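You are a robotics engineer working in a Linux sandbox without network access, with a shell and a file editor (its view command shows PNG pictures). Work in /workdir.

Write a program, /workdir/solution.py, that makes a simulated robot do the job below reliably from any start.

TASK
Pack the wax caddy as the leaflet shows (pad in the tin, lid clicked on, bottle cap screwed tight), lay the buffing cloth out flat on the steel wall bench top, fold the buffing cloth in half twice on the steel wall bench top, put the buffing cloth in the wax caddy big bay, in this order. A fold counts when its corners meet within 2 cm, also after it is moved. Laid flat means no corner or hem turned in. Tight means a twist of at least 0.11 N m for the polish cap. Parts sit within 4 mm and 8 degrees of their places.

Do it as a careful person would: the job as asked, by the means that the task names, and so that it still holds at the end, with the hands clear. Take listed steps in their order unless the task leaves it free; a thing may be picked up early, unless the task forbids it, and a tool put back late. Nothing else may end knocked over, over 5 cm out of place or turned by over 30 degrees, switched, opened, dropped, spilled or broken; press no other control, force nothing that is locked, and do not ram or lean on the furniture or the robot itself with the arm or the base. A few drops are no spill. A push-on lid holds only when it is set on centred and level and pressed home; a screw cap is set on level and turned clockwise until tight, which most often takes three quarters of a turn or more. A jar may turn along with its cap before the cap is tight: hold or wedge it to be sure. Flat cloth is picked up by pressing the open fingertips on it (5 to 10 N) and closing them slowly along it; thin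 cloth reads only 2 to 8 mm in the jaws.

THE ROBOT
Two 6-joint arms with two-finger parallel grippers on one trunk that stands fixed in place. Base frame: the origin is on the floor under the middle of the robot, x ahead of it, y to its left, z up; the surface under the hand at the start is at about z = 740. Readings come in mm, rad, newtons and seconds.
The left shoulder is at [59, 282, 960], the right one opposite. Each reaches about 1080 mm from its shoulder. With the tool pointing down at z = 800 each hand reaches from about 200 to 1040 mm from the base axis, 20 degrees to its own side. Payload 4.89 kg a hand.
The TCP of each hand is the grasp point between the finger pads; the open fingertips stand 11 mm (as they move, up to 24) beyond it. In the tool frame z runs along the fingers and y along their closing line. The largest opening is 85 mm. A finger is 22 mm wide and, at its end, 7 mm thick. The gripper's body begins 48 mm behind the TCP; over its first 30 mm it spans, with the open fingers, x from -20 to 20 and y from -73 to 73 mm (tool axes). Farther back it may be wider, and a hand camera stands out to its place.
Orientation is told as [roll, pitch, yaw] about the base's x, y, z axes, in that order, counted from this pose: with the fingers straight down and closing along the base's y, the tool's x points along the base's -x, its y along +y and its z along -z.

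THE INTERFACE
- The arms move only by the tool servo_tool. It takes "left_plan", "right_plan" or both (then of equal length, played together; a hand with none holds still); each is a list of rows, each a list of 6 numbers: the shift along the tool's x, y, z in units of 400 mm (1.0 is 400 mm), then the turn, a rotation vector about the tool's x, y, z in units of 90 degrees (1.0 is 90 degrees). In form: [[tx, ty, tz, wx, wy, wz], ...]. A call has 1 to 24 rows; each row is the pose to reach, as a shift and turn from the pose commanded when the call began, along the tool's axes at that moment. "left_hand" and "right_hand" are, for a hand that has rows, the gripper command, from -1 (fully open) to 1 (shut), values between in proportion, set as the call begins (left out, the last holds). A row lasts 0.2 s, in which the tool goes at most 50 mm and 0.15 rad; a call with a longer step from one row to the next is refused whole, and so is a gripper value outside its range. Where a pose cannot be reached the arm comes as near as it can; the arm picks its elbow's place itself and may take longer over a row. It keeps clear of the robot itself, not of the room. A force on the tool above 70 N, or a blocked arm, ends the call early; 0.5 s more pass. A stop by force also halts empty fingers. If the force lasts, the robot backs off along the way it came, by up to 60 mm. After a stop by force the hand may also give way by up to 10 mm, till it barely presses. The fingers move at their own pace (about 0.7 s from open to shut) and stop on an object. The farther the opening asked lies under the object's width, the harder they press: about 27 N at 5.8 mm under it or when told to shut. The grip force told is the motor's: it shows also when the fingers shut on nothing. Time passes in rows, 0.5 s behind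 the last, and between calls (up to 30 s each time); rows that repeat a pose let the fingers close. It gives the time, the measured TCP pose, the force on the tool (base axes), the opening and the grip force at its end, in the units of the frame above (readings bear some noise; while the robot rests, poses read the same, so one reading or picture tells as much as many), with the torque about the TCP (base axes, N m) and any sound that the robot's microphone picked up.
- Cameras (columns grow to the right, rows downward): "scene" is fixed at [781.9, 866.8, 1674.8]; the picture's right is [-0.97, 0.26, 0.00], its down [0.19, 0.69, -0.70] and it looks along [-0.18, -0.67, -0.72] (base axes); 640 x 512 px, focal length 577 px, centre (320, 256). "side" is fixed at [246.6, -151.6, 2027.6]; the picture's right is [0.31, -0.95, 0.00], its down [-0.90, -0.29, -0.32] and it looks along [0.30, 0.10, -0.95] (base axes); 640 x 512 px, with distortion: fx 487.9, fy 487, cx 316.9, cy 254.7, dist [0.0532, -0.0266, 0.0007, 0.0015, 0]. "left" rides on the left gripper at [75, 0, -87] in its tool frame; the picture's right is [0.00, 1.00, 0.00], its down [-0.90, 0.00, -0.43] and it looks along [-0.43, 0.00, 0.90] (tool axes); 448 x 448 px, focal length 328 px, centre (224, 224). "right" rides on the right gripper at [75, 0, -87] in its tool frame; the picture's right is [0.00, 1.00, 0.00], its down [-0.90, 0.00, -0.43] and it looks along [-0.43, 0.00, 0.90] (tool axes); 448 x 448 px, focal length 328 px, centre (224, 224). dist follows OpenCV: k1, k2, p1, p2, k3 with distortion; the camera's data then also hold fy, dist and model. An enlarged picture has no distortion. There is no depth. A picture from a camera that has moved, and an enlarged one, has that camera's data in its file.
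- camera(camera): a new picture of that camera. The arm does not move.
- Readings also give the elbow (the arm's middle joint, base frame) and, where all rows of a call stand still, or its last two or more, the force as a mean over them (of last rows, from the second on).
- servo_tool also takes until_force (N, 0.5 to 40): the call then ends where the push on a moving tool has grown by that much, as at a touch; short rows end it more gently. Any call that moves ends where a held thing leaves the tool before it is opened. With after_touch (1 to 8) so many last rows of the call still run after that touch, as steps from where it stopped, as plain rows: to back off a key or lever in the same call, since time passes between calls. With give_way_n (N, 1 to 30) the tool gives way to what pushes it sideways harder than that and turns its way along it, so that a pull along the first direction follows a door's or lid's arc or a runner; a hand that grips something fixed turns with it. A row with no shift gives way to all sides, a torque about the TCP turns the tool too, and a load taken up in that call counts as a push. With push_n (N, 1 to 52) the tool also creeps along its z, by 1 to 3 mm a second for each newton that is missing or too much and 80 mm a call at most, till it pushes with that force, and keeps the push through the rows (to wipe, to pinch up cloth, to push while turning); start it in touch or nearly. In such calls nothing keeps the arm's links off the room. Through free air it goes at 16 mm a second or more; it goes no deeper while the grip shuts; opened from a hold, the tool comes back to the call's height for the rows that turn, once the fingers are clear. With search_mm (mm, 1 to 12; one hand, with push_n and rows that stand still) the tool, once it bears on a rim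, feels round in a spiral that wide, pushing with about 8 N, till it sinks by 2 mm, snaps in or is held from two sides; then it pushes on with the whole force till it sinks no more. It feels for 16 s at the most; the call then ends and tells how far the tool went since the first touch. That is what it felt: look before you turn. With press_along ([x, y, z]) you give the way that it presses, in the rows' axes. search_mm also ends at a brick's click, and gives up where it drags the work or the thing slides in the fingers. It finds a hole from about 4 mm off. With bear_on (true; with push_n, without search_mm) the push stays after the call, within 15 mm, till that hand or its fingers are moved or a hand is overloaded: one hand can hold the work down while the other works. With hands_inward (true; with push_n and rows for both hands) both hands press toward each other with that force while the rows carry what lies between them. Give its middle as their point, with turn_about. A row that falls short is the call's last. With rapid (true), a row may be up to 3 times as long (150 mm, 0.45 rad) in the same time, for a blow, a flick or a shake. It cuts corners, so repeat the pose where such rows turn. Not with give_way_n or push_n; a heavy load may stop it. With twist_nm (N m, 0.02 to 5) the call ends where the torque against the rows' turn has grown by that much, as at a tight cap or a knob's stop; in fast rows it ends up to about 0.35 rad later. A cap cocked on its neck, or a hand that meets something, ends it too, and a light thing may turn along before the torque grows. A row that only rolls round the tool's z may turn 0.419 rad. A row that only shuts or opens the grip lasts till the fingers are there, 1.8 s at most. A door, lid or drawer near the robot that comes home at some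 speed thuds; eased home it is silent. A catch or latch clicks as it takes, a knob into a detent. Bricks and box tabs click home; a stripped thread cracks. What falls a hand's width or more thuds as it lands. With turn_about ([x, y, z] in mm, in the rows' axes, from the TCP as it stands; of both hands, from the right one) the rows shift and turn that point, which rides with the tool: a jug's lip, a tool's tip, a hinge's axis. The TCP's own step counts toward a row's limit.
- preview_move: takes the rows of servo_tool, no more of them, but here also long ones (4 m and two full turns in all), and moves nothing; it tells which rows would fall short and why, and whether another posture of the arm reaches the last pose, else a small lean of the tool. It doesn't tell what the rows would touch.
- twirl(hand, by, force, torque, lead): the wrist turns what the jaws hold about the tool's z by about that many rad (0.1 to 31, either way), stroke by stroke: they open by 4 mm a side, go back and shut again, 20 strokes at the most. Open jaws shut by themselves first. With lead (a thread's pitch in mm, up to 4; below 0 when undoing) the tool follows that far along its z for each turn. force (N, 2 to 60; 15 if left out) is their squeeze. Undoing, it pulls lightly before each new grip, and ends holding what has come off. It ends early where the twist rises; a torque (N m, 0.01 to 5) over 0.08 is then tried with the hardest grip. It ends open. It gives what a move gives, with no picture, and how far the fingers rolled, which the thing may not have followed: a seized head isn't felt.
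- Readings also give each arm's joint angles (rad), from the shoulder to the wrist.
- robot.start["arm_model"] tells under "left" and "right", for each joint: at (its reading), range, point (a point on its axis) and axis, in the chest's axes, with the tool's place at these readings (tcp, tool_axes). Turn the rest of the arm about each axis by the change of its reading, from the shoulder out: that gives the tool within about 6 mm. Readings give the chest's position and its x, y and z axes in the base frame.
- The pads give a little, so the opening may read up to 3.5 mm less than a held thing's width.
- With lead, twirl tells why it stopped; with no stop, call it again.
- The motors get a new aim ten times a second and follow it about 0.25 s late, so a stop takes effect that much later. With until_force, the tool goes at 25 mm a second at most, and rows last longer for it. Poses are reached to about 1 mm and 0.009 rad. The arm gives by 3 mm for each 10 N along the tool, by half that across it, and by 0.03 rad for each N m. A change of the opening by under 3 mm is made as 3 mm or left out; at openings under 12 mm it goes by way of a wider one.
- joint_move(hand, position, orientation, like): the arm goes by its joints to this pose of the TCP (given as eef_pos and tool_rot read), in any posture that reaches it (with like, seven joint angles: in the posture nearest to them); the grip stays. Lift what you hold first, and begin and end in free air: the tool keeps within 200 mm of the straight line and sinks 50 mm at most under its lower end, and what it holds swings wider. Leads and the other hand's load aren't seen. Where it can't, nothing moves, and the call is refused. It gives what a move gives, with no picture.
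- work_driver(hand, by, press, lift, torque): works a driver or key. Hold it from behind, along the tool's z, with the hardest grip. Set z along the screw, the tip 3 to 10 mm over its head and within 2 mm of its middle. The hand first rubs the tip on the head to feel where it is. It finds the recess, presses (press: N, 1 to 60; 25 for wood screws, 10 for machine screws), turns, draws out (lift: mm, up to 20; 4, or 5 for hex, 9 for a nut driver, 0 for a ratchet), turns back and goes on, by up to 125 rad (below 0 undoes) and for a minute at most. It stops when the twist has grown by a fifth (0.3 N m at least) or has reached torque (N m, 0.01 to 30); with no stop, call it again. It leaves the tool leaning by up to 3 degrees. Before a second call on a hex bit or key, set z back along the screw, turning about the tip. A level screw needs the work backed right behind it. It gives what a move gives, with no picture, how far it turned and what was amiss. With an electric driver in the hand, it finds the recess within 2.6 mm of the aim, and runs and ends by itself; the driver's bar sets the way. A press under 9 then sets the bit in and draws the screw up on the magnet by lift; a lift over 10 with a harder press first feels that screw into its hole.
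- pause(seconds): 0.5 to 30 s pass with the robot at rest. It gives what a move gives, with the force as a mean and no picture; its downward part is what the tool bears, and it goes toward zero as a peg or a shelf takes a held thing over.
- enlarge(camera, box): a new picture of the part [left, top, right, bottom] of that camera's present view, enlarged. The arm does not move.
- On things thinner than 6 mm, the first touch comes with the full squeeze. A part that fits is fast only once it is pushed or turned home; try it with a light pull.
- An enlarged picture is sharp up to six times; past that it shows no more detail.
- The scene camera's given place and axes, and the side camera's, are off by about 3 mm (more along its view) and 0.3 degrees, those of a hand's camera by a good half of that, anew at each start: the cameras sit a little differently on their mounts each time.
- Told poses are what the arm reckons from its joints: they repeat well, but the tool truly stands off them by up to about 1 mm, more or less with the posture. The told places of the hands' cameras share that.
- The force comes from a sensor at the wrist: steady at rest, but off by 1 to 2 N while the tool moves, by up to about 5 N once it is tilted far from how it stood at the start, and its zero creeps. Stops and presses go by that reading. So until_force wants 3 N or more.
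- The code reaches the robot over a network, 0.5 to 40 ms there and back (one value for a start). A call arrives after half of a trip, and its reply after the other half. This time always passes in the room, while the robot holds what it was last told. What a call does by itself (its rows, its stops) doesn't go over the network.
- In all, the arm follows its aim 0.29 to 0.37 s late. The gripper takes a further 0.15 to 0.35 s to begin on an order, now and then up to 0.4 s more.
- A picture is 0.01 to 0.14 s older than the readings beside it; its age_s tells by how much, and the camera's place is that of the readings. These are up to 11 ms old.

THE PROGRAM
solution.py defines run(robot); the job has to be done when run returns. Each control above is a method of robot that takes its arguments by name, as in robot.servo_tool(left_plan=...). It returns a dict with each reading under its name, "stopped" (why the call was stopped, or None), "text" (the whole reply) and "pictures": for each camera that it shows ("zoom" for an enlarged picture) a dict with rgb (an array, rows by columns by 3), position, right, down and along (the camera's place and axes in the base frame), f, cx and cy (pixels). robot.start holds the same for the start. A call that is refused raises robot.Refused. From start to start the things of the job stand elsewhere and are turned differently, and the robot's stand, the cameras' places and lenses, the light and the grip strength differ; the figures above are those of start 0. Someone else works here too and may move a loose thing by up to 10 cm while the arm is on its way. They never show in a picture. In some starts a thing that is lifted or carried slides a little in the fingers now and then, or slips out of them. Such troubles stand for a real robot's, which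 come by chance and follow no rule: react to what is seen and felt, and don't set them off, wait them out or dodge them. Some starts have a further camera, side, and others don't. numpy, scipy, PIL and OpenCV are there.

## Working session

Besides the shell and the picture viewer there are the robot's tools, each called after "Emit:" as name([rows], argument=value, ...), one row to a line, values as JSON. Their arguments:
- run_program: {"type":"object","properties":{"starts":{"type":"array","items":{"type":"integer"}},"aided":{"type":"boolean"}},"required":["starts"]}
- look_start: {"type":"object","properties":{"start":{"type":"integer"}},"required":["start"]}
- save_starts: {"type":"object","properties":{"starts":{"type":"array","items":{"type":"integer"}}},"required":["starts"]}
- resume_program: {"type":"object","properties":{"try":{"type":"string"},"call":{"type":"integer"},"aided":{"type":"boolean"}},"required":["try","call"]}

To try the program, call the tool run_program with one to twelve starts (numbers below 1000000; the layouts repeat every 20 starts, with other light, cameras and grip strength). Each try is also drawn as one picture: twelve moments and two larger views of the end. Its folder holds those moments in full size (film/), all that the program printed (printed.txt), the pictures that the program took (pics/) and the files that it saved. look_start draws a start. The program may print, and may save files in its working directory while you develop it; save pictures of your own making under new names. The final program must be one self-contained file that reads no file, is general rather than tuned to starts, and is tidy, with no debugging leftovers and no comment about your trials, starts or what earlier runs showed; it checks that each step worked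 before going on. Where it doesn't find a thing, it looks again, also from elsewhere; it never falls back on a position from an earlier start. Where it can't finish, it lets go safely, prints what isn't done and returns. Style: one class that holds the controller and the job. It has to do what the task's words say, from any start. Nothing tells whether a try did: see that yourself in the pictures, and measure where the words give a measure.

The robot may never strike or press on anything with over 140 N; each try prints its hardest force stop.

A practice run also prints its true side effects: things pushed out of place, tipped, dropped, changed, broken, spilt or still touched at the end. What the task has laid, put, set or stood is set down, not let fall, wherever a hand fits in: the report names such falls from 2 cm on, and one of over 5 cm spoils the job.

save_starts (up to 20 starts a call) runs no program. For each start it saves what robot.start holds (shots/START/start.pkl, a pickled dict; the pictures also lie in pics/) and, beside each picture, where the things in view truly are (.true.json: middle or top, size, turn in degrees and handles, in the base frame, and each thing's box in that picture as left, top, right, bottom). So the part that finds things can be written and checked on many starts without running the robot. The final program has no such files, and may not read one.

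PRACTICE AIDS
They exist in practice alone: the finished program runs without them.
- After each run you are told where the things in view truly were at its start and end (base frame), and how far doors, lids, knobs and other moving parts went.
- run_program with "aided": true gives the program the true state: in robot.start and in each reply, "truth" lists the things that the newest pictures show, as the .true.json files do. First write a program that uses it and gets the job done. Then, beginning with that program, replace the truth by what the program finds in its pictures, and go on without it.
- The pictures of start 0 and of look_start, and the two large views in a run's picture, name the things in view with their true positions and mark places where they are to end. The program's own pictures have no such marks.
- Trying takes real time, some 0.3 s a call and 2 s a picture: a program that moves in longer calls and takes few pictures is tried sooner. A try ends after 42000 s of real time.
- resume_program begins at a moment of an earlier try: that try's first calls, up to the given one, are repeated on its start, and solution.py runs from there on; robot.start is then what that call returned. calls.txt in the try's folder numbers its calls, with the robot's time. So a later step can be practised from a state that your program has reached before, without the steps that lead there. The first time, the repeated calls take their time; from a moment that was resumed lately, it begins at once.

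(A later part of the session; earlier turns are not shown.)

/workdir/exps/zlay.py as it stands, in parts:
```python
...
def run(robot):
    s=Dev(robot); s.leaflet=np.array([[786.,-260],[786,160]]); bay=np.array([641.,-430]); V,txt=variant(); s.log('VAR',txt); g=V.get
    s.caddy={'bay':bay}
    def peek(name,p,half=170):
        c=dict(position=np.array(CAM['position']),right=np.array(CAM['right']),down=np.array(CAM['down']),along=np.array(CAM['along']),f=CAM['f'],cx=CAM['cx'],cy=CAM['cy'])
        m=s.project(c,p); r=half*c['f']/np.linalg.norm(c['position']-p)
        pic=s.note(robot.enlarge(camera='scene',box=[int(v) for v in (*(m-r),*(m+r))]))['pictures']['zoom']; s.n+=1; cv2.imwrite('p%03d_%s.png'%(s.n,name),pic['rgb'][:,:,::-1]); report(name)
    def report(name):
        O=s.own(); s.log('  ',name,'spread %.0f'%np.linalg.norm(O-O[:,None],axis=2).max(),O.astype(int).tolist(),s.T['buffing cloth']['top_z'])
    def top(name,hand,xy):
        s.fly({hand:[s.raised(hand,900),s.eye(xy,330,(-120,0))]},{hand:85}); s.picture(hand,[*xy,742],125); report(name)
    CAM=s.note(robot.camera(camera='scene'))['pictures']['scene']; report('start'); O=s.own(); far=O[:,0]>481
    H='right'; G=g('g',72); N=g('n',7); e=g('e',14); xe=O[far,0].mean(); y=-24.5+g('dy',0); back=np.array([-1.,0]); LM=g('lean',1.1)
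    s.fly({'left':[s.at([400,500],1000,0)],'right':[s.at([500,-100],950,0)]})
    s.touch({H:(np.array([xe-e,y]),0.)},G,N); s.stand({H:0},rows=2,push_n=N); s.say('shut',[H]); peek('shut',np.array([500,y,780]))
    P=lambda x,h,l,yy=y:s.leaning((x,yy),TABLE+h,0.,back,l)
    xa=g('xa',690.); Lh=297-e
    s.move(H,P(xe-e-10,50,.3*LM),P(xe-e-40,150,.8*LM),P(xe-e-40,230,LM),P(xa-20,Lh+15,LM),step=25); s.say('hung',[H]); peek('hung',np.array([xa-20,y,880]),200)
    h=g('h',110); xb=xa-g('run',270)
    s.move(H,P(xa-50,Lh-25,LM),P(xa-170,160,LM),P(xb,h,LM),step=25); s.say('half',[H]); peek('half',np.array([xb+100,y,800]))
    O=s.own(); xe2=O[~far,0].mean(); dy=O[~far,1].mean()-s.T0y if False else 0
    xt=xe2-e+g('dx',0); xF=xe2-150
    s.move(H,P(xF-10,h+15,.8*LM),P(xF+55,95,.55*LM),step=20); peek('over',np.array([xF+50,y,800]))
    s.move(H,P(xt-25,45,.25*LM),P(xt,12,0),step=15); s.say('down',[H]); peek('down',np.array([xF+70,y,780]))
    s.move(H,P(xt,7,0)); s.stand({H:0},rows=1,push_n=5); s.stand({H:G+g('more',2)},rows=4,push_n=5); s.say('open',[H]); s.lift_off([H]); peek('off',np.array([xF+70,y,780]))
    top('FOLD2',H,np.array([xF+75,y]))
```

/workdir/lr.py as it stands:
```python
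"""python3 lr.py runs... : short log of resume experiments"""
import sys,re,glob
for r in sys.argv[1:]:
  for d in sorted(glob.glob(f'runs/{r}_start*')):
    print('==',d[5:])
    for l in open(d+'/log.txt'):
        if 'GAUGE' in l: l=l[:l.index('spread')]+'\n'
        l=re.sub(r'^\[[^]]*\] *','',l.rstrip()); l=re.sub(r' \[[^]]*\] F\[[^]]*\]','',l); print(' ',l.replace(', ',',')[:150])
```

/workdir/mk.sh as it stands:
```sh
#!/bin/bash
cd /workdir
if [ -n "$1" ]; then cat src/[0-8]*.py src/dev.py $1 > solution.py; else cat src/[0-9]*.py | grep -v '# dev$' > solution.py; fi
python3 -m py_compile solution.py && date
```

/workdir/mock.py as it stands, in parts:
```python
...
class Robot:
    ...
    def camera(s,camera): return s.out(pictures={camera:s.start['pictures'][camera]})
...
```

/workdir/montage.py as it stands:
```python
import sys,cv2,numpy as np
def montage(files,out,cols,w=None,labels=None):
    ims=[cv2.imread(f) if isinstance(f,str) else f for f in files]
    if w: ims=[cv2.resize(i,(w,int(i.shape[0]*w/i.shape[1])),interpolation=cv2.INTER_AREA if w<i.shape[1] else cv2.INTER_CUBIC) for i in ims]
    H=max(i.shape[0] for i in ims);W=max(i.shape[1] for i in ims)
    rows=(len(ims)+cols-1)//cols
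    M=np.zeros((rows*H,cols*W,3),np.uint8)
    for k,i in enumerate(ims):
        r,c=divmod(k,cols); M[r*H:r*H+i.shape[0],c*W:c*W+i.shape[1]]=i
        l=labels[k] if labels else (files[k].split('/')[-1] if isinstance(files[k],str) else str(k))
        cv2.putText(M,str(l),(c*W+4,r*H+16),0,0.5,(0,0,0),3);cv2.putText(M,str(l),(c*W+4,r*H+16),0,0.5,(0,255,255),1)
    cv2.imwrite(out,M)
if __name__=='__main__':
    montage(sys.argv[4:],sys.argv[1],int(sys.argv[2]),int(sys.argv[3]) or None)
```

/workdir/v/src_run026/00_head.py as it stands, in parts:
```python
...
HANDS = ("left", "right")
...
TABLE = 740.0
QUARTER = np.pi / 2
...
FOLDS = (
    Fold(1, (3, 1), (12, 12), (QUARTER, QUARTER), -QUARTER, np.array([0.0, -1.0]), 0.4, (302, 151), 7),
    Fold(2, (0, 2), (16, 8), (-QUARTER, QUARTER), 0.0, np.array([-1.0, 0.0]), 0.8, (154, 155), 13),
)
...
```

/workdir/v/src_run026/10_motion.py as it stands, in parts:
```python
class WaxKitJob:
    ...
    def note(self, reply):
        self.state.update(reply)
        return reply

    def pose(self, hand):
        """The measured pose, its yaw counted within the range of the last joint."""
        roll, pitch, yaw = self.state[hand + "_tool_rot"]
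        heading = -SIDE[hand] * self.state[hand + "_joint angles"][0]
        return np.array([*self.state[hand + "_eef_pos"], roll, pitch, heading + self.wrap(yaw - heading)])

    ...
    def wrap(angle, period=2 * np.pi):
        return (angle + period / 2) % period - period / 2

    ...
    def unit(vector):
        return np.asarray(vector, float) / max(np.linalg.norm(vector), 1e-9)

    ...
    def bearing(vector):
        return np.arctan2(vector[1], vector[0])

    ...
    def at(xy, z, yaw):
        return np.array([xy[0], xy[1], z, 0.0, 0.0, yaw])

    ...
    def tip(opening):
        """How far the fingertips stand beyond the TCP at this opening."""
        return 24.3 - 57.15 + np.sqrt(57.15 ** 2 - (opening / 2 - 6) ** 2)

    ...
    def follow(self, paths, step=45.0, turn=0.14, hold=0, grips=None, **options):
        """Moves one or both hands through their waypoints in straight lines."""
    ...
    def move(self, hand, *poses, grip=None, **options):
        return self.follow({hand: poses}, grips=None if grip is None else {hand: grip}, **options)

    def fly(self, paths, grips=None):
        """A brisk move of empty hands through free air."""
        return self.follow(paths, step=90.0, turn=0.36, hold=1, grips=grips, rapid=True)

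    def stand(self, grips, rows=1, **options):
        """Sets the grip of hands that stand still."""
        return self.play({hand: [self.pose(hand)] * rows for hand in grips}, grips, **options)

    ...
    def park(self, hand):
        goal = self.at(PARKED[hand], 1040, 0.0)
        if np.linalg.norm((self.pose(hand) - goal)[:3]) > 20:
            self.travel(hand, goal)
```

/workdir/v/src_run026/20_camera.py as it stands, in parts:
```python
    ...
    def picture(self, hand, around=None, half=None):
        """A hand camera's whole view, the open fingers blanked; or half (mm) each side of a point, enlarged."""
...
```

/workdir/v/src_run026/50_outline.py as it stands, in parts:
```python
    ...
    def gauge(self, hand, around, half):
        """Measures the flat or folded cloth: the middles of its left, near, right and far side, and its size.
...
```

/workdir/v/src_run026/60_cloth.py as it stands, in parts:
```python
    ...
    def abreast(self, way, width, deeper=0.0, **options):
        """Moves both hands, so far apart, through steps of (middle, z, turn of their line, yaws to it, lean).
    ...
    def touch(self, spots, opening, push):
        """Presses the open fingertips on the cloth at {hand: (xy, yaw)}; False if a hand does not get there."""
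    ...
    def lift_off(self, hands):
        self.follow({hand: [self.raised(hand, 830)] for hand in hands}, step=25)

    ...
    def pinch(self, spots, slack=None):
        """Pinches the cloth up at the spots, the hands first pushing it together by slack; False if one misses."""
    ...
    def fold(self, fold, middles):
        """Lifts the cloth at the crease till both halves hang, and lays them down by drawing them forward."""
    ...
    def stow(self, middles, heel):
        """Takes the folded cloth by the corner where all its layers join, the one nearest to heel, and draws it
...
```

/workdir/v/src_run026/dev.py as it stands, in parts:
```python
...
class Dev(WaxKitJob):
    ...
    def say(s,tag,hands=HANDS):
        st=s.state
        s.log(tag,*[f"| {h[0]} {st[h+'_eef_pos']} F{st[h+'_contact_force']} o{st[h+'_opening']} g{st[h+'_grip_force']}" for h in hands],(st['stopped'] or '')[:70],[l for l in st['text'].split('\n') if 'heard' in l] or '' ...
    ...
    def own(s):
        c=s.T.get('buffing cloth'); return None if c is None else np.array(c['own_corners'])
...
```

View /workdir/m1.png

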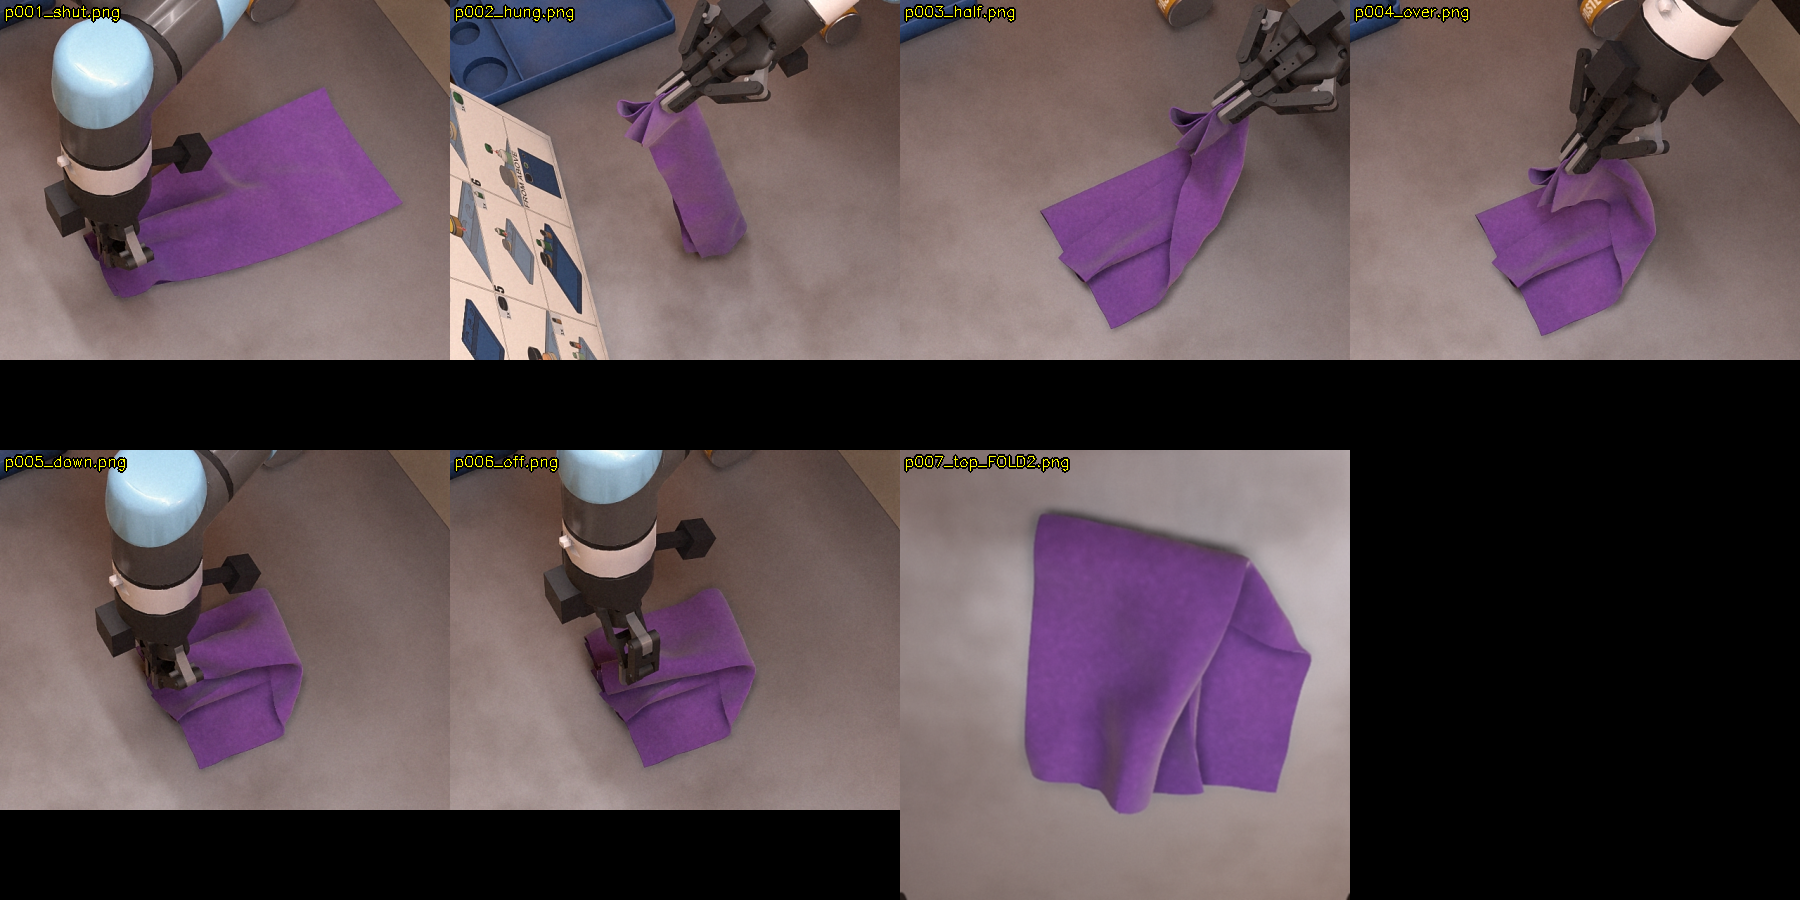

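```bash
cd /workdir && python3 - <<'E'
s=open('exps/zlay.py').read()
head=s[:s.index("    H='right'; G=g(")]
open('exps/tamp.py','w').write(head+'''    s.work=np.array([546.,10]); s.peek=lambda n:(s.say(n),peek(n,np.array([*s.pose('left')[:2],780])))
    s.fly({'left':[s.at([400,500],1000,0)],'right':[s.at([450,-250],1000,0)]})
    mids=np.array([[481,50.],[330,-24],[481,-99],[632,-24]])
    s.fold(FOLDS[1],mids); s.park('right'); top('FOLD2','left',s.work)
    def tamp(H,p,way,dist,yaw,G=0):
        s.touch({H:(p,yaw)},G,g('n',3)); s.say('touch',[H]); s.move(H,s.pose(H)+[*(dist*way),0,0,0,0],step=5,push_n=g('n',3)); s.say('pushed',[H]); peek('pushed',np.array([*p,750]),90)
        s.move(H,s.pose(H)+[*(-8*way),3,0,0,0]); s.lift_off([H])
    O=s.own(); x0=O[:,0].max()+18; tamp('left',np.array([x0,O[:,1].min()-g('ey',2)]),np.array([-1.,0]),x0-O[:,0].min()-8+g('over',0),-QUARTER); top('TAMPX','left',s.work)
    O=s.own(); y0=O[:,1].max()+18; tamp('left',np.array([O[:,0].min()-g('ey',2),y0]),np.array([0,-1.]),y0-O[:,1].min()-8+g('over',0),0.); top('TAMPY','left',s.work)
    m,size=s.gauge('right',s.work,140); s.stow(m,m.mean(0)-100); top('END','right',bay)
''')
E
echo "n=3" > variants.txt; ./mk.sh exps/tamp.py
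```

```text
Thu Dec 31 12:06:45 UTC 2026
```

Emit:
resume_program(try="014_start9", call=112, aided=true)

```text
start 9: the program ran to its end; ended at 252 s after 56 calls; force stops 0; side effects: wx pad on the floor; wx lid on the floor; picture: runs/028_start9/film.png
truly, at the start (base frame, mm): paste wax tin middle [349.0, 9.0, 759.0], turned -133.0 degrees; polish bottle middle [599.0, 415.0, 784.0], turned -73.0 degrees; detail brush middle [533.0, 104.0, 778.0], turned 96.0 degrees; applicator pad middle [615.0, 2.0, 748.0], turned 41.0 degrees; wax tin lid middle [465.0, -93.0, 752.0], turned 160.0 degrees; polish cap middle [410.0, 306.0, 748.0], turned 168.0 degrees; buffing cloth middle [750.0, 256.0, 756.0], its own corners [[792.0, 294.0, 741.0], [835.0, 230.0, 764.0], [659.0, 217.0, 742.0], [714.0, 344.0, 741.0]], 30% lying open; steel wall bench top top [630.0, -95.0, 740.0], turned -90.0 degrees; wax caddy big bay top [641.0, -430.0, 744.0], turned -90.0 degrees; wax caddy middle [680.0, -430.0, 755.0], turned -90.0 degrees; leaflet middle [883.0, -51.0, 873.0], turned -100.0 degrees
truly, at the end (base frame, mm): paste wax tin middle [339.0, -217.0, 767.0], turned -179.0 degrees; polish bottle middle [419.0, 671.0, 759.0], turned 2.0 degrees; detail brush middle [507.0, 520.0, 753.0], turned 76.0 degrees; applicator pad middle [327.0, -774.0, 8.0], turned 29.0 degrees; wax tin lid middle [311.0, -839.0, 12.0], turned 164.0 degrees; polish cap middle [591.0, 729.0, 749.0], turned -84.0 degrees; buffing cloth middle [642.0, -416.0, 748.0], its own corners [[562.0, -351.0, 745.0], [571.0, -355.0, 753.0], [573.0, -342.0, 750.0], [580.0, -337.0, 749.0]], 27% lying open; steel wall bench top top [630.0, -95.0, 740.0], turned -90.0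 degrees; wax caddy big bay top [641.0, -430.0, 744.0], turned -90.0 degrees; wax caddy middle [680.0, -430.0, 755.0], turned -90.0 degrees; wing nut middle [560.0, 720.0, 750.0], turned -90.0 degrees; air cleaner lid middle [640.0, 750.0, 746.0], turned -90.0 degrees
```

```bash
cd /workdir; python3 lr.py 028; python3 montage.py m1.png 5 380 $(ls runs/028_start9/p0*.png | grep -v gauge)
```

```text
== 028_start9
  VAR n=3
  start spread 302 [[330,53,742],[627,52,745],[632,48,742],[335,48,741]] 754.0
  spots {'left': (array([481., 34.]),-90),'right': (array([481.,-91.]),90)}
  shut | l o2.6 g42.9 | r o2.6 g42.7
  raised | l o2.6 g42.4 | r o2.6 g42.5
  raised spread 260 [[352,53,742],[608,48,745],[612,49,742],[356,49,741]] 784.0
  regripped | l o3.5 g42.8 | r o2.6 g42.3
  regripped spread 232 [[366,59,742],[595,54,745],[598,55,742],[368,54,741]] 784.0
  hung | l o3.5 g42.6 | r o2.6 g42.7
  hung spread 28 [[721,87,761],[748,84,764],[747,82,759],[724,73,756]] 910.0
  folded | l o3.5 g42.8 | r o2.6 g42.3
  laid | l o3.5 g42.8 | r o2.6 g42.3
  laid spread 23 [[610,87,741],[618,88,746],[624,84,743],[625,69,742]] 773.0
  FOLD2 spread 23 [[611,87,741],[619,88,746],[625,83,743],[625,69,742]] 769.0
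  touch | l o0.0 g23.3
  pushed | l o0.0 g23.2
  pushed spread 22 [[601,87,741],[609,88,746],[614,83,743],[613,68,742]] 769.0
  TAMPX spread 23 [[602,87,741],[609,88,746],[616,84,743],[616,69,742]] 769.0
  touch | l o0.0 g34.6
  pushed | l o0.0 g34.5
  pushed spread 22 [[602,69,741],[610,68,745],[617,67,744],[616,52,743]] 769.0
  TAMPY spread 24 [[603,73,741],[612,74,745],[618,68,743],[616,53,742]] 769.0
  GAUGE p10 size [159.3 152.9]
  spots {'right': (array([483.,-42.]),42)}
  shut | r o1.9 g42.6
  in bay | r o1.6 g43.3
  END spread 23 [[562,-351,745],[571,-355,753],[573,-342,750],[580,-337,749]] 768.0
```

View /workdir/m1.png

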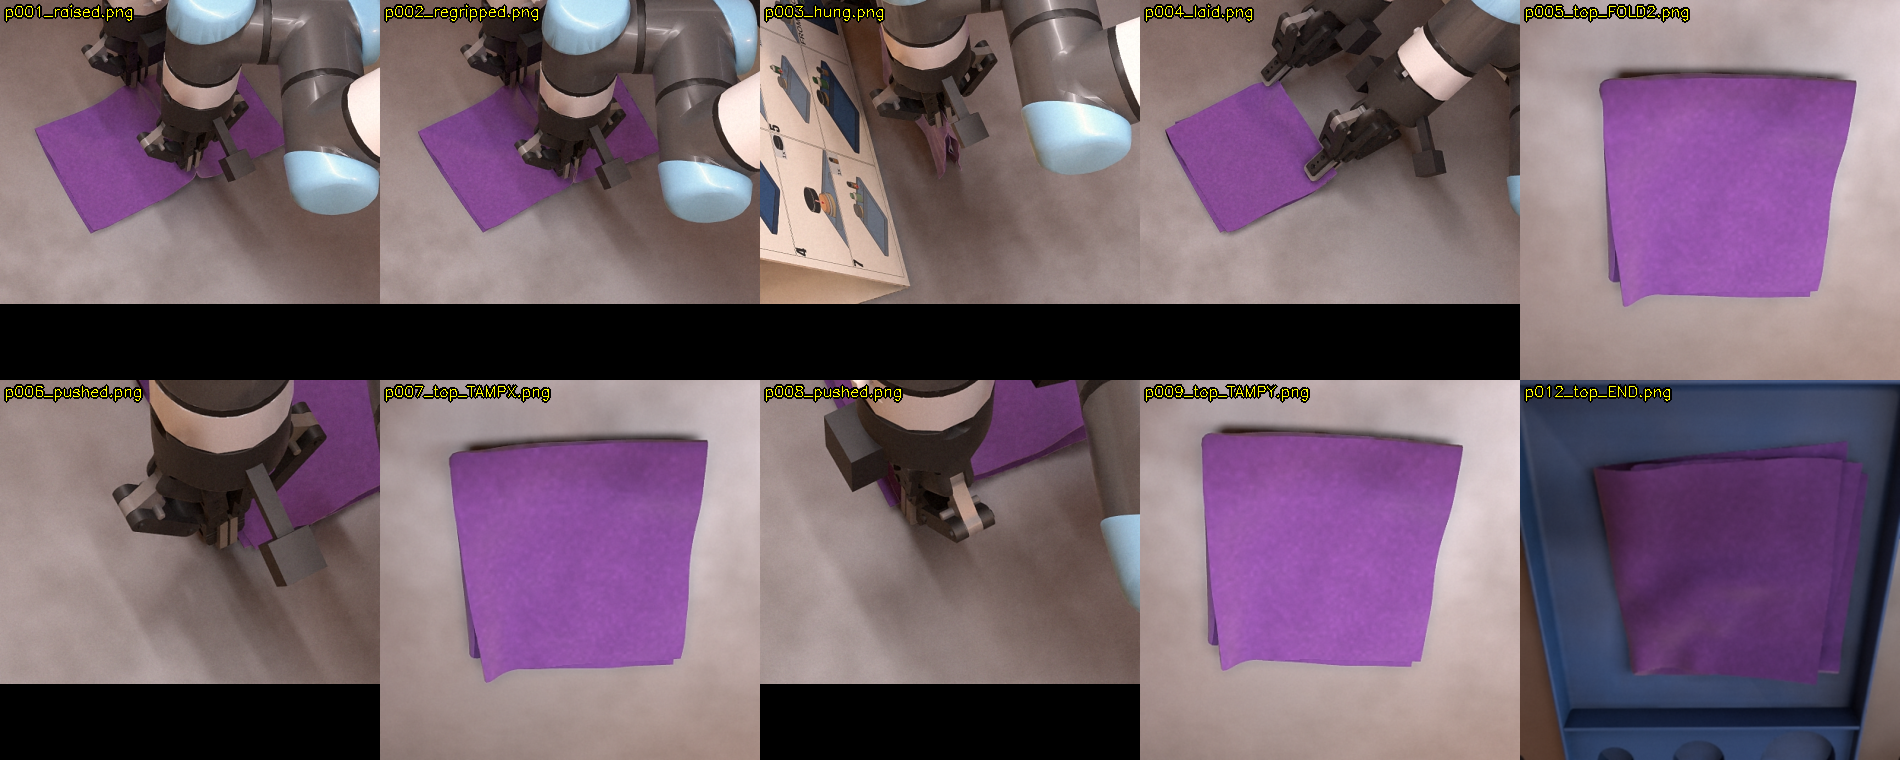

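```bash
cd /workdir; awk '$0 ~ /./' runs/026_start60/calls.txt | grep -n . | sed -n '1,3p' | cut -c1-200; grep -E ' (52[0-9]|53[0-2])\.' runs/026_start60/calls.txt | cut -c1-140;  grep -E ' (47[0-9])\.' runs/026_start57/calls.txt | cut -c1-140; grep 'GAUGE p79\|survey' runs/026_start60/log.txt | cut -c1-330; grep 'GAUGE p70\|survey' runs/026_start57/log.txt | cut -c1-330
```

```text
1:1 1.7 s servo_tool
2:2 3.4 s servo_tool
3:3 3.4 s camera
329 520.9 s servo_tool
330 521.9 s pause
331 521.9 s enlarge
332 524.2 s servo_tool
333 525.3 s servo_tool
334 526.3 s pause
335 526.3 s enlarge
336 528.4 s servo_tool
337 529.7 s servo_tool
338 530.9 s servo_tool
293 470.9 s servo_tool
294 472.0 s servo_tool
295 473.0 s pause
296 473.0 s enlarge
297 475.1 s servo_tool
298 476.3 s servo_tool
299 477.6 s servo_tool
[  48  11.5] survey [ 690. -378.] [ 835.2 -223.4  849.9  196.4] {'tin': array([597.2, 390.4]), 'pad': array([622.4, -23.6]), 'lid': array([554. , 167.2]), 'bottle': array([528.8, 266.2]), 'cap': array([726.8,   3.4]), 'brush': array([671. , 163.6])}
[2200 526.3] GAUGE p79 size [302.  152.8] spread 296 [[412, 84, 741], [707, 87, 743], [708, 88, 752], [418, 87, 743]] mid [[562.0, 90.0], [413.5, 11.9], [561.9, -59.5], [712.5, 14.0]] diff [-0.1 -4.3]
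[  60  13.2] survey [ 588. -379.] [ 742.5 -184.   786.4  233.7] {'tin': array([312.8, 226.6]), 'pad': array([482. ,  32.2]), 'lid': array([478.4, 160. ]), 'bottle': array([379.4,  89.8]), 'cap': array([473. , 271.6]), 'brush': array([550.4, -56. ])}
[2046 473.0] GAUGE p70 size [306.7 151.6] spread 301 [[656, 72, 741], [650, 86, 741], [355, 89, 743], [363, 83, 743]] mid [[501.5, 89.5], [353.5, 14.8], [502.6, -57.0], [653.7, 13.0]] diff [ 3.7 -5.4]
```

```bash
cd /workdir && python3 - <<'E'
s=open('exps/zlay.py').read()
head=s[:s.index("    CAM=s.note(")].replace("s.leaflet=np.array([[786.,-260],[786,160]]); bay=np.array([641.,-430]); ","").replace("    s.caddy={'bay':bay}\n","")
open('exps/head.py','w').write(head+'''    CAM=s.note(robot.camera(camera='scene'))['pictures']['scene']
    STATE={60:((690,-378),[[835,-223],[850,196]],[[562.0, 90.0], [413.5, 11.9], [561.9, -59.5], [712.5, 14.0]]),
           57:((588,-379),[[742,-184],[786,234]],[[501.5, 89.5], [353.5, 14.8], [502.6, -57.0], [653.7, 13.0]]),
           9:((641,-430),[[786,-260],[786,160]],[[481,50.],[330,-24],[481,-99],[632,-24]])}
    import os; bay,s.leaflet,mids=(np.array(v,float) for v in STATE[int(os.getcwd().split('start')[-1].split('_')[0])]); s.caddy={'bay':bay}
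    s.work=np.array([min(760, s.leaflet[:, 0].min() - 45) - 195, max(bay[1] + 380, 10)])
    def jaw(name,half=60,dz=-30): s.picture('left',s.pose('left')[:3]+[0,14,dz],half); s.say(name); report(name)
    both=lambda v:dict.fromkeys(HANDS,v)
''')
open('exps/square.py','w').write(open('exps/head.py').read()+'''    report('start')
    left,right=mids[0],mids[2]; along=s.unit(left-right); turn=s.wrap(s.bearing(along)-QUARTER); yaws=(-QUARTER,QUARTER)
    ends=left-g('il',16)*along,right+8*along; spots={h:(xy,turn+y) for h,xy,y in zip(HANDS,ends,yaws)}; W=np.linalg.norm(ends[0]-ends[1])+1
    s.pinch(spots); s.follow({h:[s.pose(h)+[0,0,g('up',28),0,0,0]] for h in HANDS},step=12); jaw('raised')
    s.stand({'left':50}); s.move('left',s.at(spots['left'][0],TABLE+g('h',10)+s.tip(0),spots['left'][1]),step=12); s.stand({'left':0}); jaw('regripped')
    deeper=s.pose('right')[2]-s.pose('left')[2]; hang=130.5; L=g('lean',.8); fw=np.array([-1.,0]); last=s.work+56*fw
    at=lambda back,z,lean=0:(last-back*fw,TABLE+z,0.,yaws,fw,lean)
    s.abreast([(np.mean(ends,0),TABLE+hang+25,turn,yaws),at(hang+110,hang+25)],W,deeper,step=25); jaw('hung'); peek('hung',np.array([*(last-(hang+110)*fw),810]),120)
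    for sq in g('sq',[10]):
        s.abreast([at(hang+110,hang+sq)],W,deeper,step=8); jaw('low'); s.stand({'left':g('gap',14)},rows=4); jaw('loose'); s.stand({'left':0}); jaw('shut')
        s.abreast([at(hang+110,hang+25)],W,deeper-g('back',0),step=8); jaw('hung2'); peek('hung2',np.array([*(last-(hang+110)*fw),810]),120)
    deeper-=g('back',0); low=deeper*np.cos(L)+g('high',0)
    s.abreast([at(hang+85,hang-5),at(hang-20,.4*hang+low/2,.7*L),at(25,25+low,L),at(0,10+low,L)],W,deeper,step=25); jaw('laid')
    s.stand(both(24)); off=(deeper+22)*np.array([-np.sin(L),0,np.cos(L),0,0,0])
    s.follow({h:[s.pose(h)+off+[0,0,up,0,0,0] for up in (0,60)] for h in HANDS},step=20); s.park('right'); top('FOLD2','left',s.work)
''')
E
echo "sq=[10,2]" > variants.txt; ./mk.sh exps/square.py
```

```text
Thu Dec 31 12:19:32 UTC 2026
```

Emit:
resume_program(try="026_start60", call=335, aided=true)

```text
start 60: the program ran to its end; ended at 564 s after 39 calls; force stops 0; side effects: none; picture: runs/029_start60/film.png
truly, at the start (base frame, mm): paste wax tin middle [597.0, 390.0, 759.0], turned 129.0 degrees; polish bottle middle [530.0, 265.0, 784.0], turned 117.0 degrees; detail brush middle [672.0, 163.0, 778.0], turned -102.0 degrees; applicator pad middle [622.0, -25.0, 748.0], turned 128.0 degrees; wax tin lid middle [555.0, 167.0, 752.0], turned 110.0 degrees; polish cap middle [729.0, 4.0, 748.0], turned -41.0 degrees; buffing cloth middle [817.0, 313.0, 755.0], its own corners [[843.0, 354.0, 741.0], [905.0, 299.0, 758.0], [734.0, 218.0, 742.0], [780.0, 389.0, 741.0]], 30% lying open; steel wall bench top top [680.0, -45.0, 740.0], turned -90.0 degrees; wax caddy big bay top [691.0, -380.0, 744.0], turned -90.0 degrees; wax caddy middle [730.0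, -380.0, 755.0], turned -90.0 degrees; leaflet middle [936.0, -19.0, 873.0], turned -93.0 degrees
truly, at the end (base frame, mm): paste wax tin middle [838.0, -312.0, 763.0], turned -96.0 degrees; polish bottle middle [839.0, -391.0, 788.0], turned 119.0 degrees; detail brush middle [838.0, -456.0, 782.0], turned -102.0 degrees; applicator pad middle [836.0, -313.0, 786.0], turned -114.0 degrees; wax tin lid middle [838.0, -312.0, 786.0], turned -175.0 degrees; polish cap middle [839.0, -391.0, 831.0], turned 15.0 degrees; buffing cloth middle [584.0, -15.0, 745.0], its own corners [[681.0, 14.0, 743.0], [681.0, 15.0, 745.0], [672.0, 34.0, 749.0], [666.0, 17.0, 741.0]], 27% lying open; steel wall bench top top [680.0, -45.0, 740.0], turned -90.0 degrees; wax caddy big bay top [690.0, -381.0, 744.0], turned -90.0 degrees; leaflet middle [936.0, -19.0, 873.0], turned -93.0 degrees
```

```bash
cd /workdir; python3 lr.py 029 | grep -v ' | l '; python3 montage.py m1.png 6 310 $(ls runs/029_start60/p0*.png | grep -v gauge)
```

```text
== 029_start60
  VAR sq=[10,2]
  start spread 296 [[412,84,741],[707,87,743],[708,88,752],[418,87,743]] 752.0
  spots {'left': (array([562., 74.]),-90),'right': (array([562.,-52.]),90)}
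  raised spread 253 [[434,88,741],[687,88,743],[687,89,752],[441,89,743]] 782.0
  regripped spread 232 [[445,96,741],[676,93,742],[677,94,750],[452,97,743]] 781.0
  hung spread 29 [[744,84,756],[750,81,759],[765,85,763],[736,83,763]] 909.0
  hung spread 29 [[741,84,756],[749,81,759],[764,85,763],[735,83,764]] 909.0
  low spread 28 [[754,84,741],[759,80,744],[772,85,749],[744,83,748]] 895.0
  loose spread 34 [[754,22,741],[757,21,742],[758,30,741],[725,23,741]] 895.0
  shut spread 34 [[754,22,741],[757,21,742],[758,30,741],[725,23,741]] 895.0
  hung2 spread 34 [[754,10,741],[758,7,741],[764,13,741],[731,6,741]] 908.0
  hung2 spread 34 [[753,10,741],[758,7,741],[764,13,741],[731,5,741]] 909.0
  low spread 35 [[754,8,741],[759,6,743],[765,12,743],[731,5,741]] 887.0
  loose spread 34 [[754,8,741],[759,6,743],[764,12,743],[731,5,741]] 887.0
  shut spread 34 [[754,8,741],[759,6,743],[764,12,743],[731,5,741]] 887.0
  hung2 spread 35 [[753,6,741],[758,4,741],[766,10,741],[732,4,741]] 909.0
  hung2 spread 34 [[753,6,741],[758,4,741],[766,9,741],[732,4,741]] 909.0
  laid spread 23 [[681,13,743],[681,15,745],[673,34,749],[666,17,741]] 770.0
  FOLD2 spread 23 [[681,14,743],[681,15,745],[672,34,749],[666,17,741]] 762.0
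```

View /workdir/m1.png

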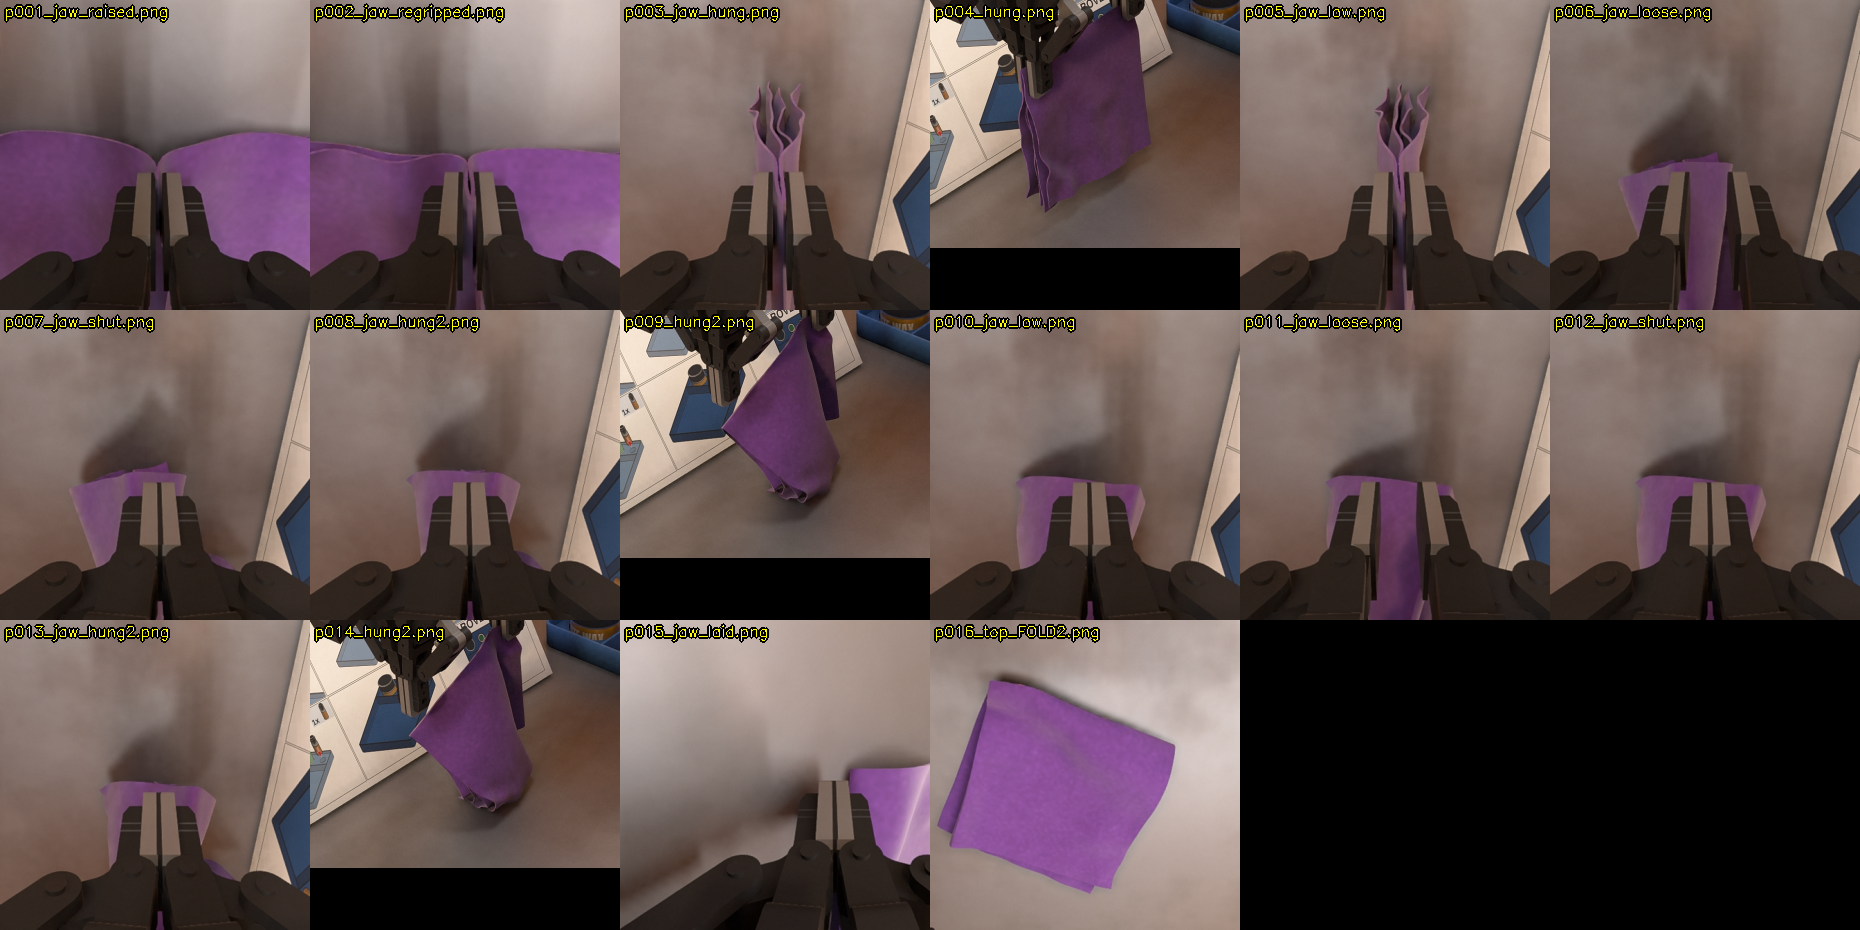

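```bash
cd /workdir; python3 lr.py 020 021 022 023 024 025 | grep -E '==|VAR|hung spread|laid spread|FOLD2|shut' | grep -v cshut | uniq
```

```text
== 020_start9
== 021_start9
  VAR g=72,n=8,carry='Ol',press=6
  shut | l o4.5 g12.3 | r o3.5 g5.6
  hung spread 32 [[317,60,758],[345,54,760],[337,39,744],[317,54,757]] 903.0
  laid spread 27 [[419,57,742],[428,53,741],[407,36,741],[421,52,741]] 771.0
  FOLD2 spread 28 [[418,56,742],[427,52,741],[405,35,741],[419,51,741]] 764.0
== 022_start9
  VAR g=72,n=8,pre=12
  shut | l o4.5 g26.3 | r o4.8 g30.0
  hung spread 37 [[318,47,757],[346,58,775],[340,52,756],[320,40,755]] 906.0
  laid spread 28 [[421,46,744],[442,60,741],[420,50,741],[421,42,743]] 779.0
  FOLD2 spread 27 [[421,46,744],[442,60,741],[420,50,741],[421,43,743]] 767.0
== 023_start9
  VAR g=36,n=20
  shut | l o2.6 g17.0 | r o4.5 g7.6
  hung spread 113 [[293,55,753],[318,53,757],[361,-35,742],[265,-36,741]] 901.0
  laid spread 105 [[406,54,741],[415,52,741],[453,-40,741],[362,-32,741]] 774.0
  FOLD2 spread 105 [[403,53,741],[414,52,741],[453,-39,741],[360,-33,741]] 772.0
== 024_start9
  VAR m='D',g=50,up=28,h=10
  shut | l o3.8 g43.4 | r o3.8 g9.1
  shut spread 236 [[364,60,742],[596,57,745],[600,58,742],[366,56,741]] 782.0
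  hung spread 27 [[305,53,756],[332,49,759],[323,47,751],[307,43,752]] 910.0
  hung spread 27 [[312,53,756],[338,50,760],[333,47,752],[314,43,751]] 910.0
  laid spread 15 [[424,59,743],[436,53,741],[422,51,741],[421,50,742]] 777.0
  FOLD2 spread 15 [[424,59,744],[436,53,741],[422,51,741],[421,50,742]] 767.0
== 025_start9
  VAR m='E',g=72,up=20
  shut | l o4.8 g4.7 | r o2.6 g42.8
  shut spread 230 [[368,56,742],[593,55,745],[598,55,742],[373,53,741]] 780.0
  hung spread 41 [[302,36,756],[342,39,764],[336,15,746],[311,27,755]] 912.0
  hung spread 42 [[308,35,757],[345,40,765],[344,15,748],[317,26,755]] 912.0
  laid spread 55 [[426,50,742],[470,17,741],[424,23,741],[428,43,741]] 781.0
  FOLD2 spread 55 [[423,48,742],[469,17,741],[423,23,741],[426,42,741]] 767.0
```

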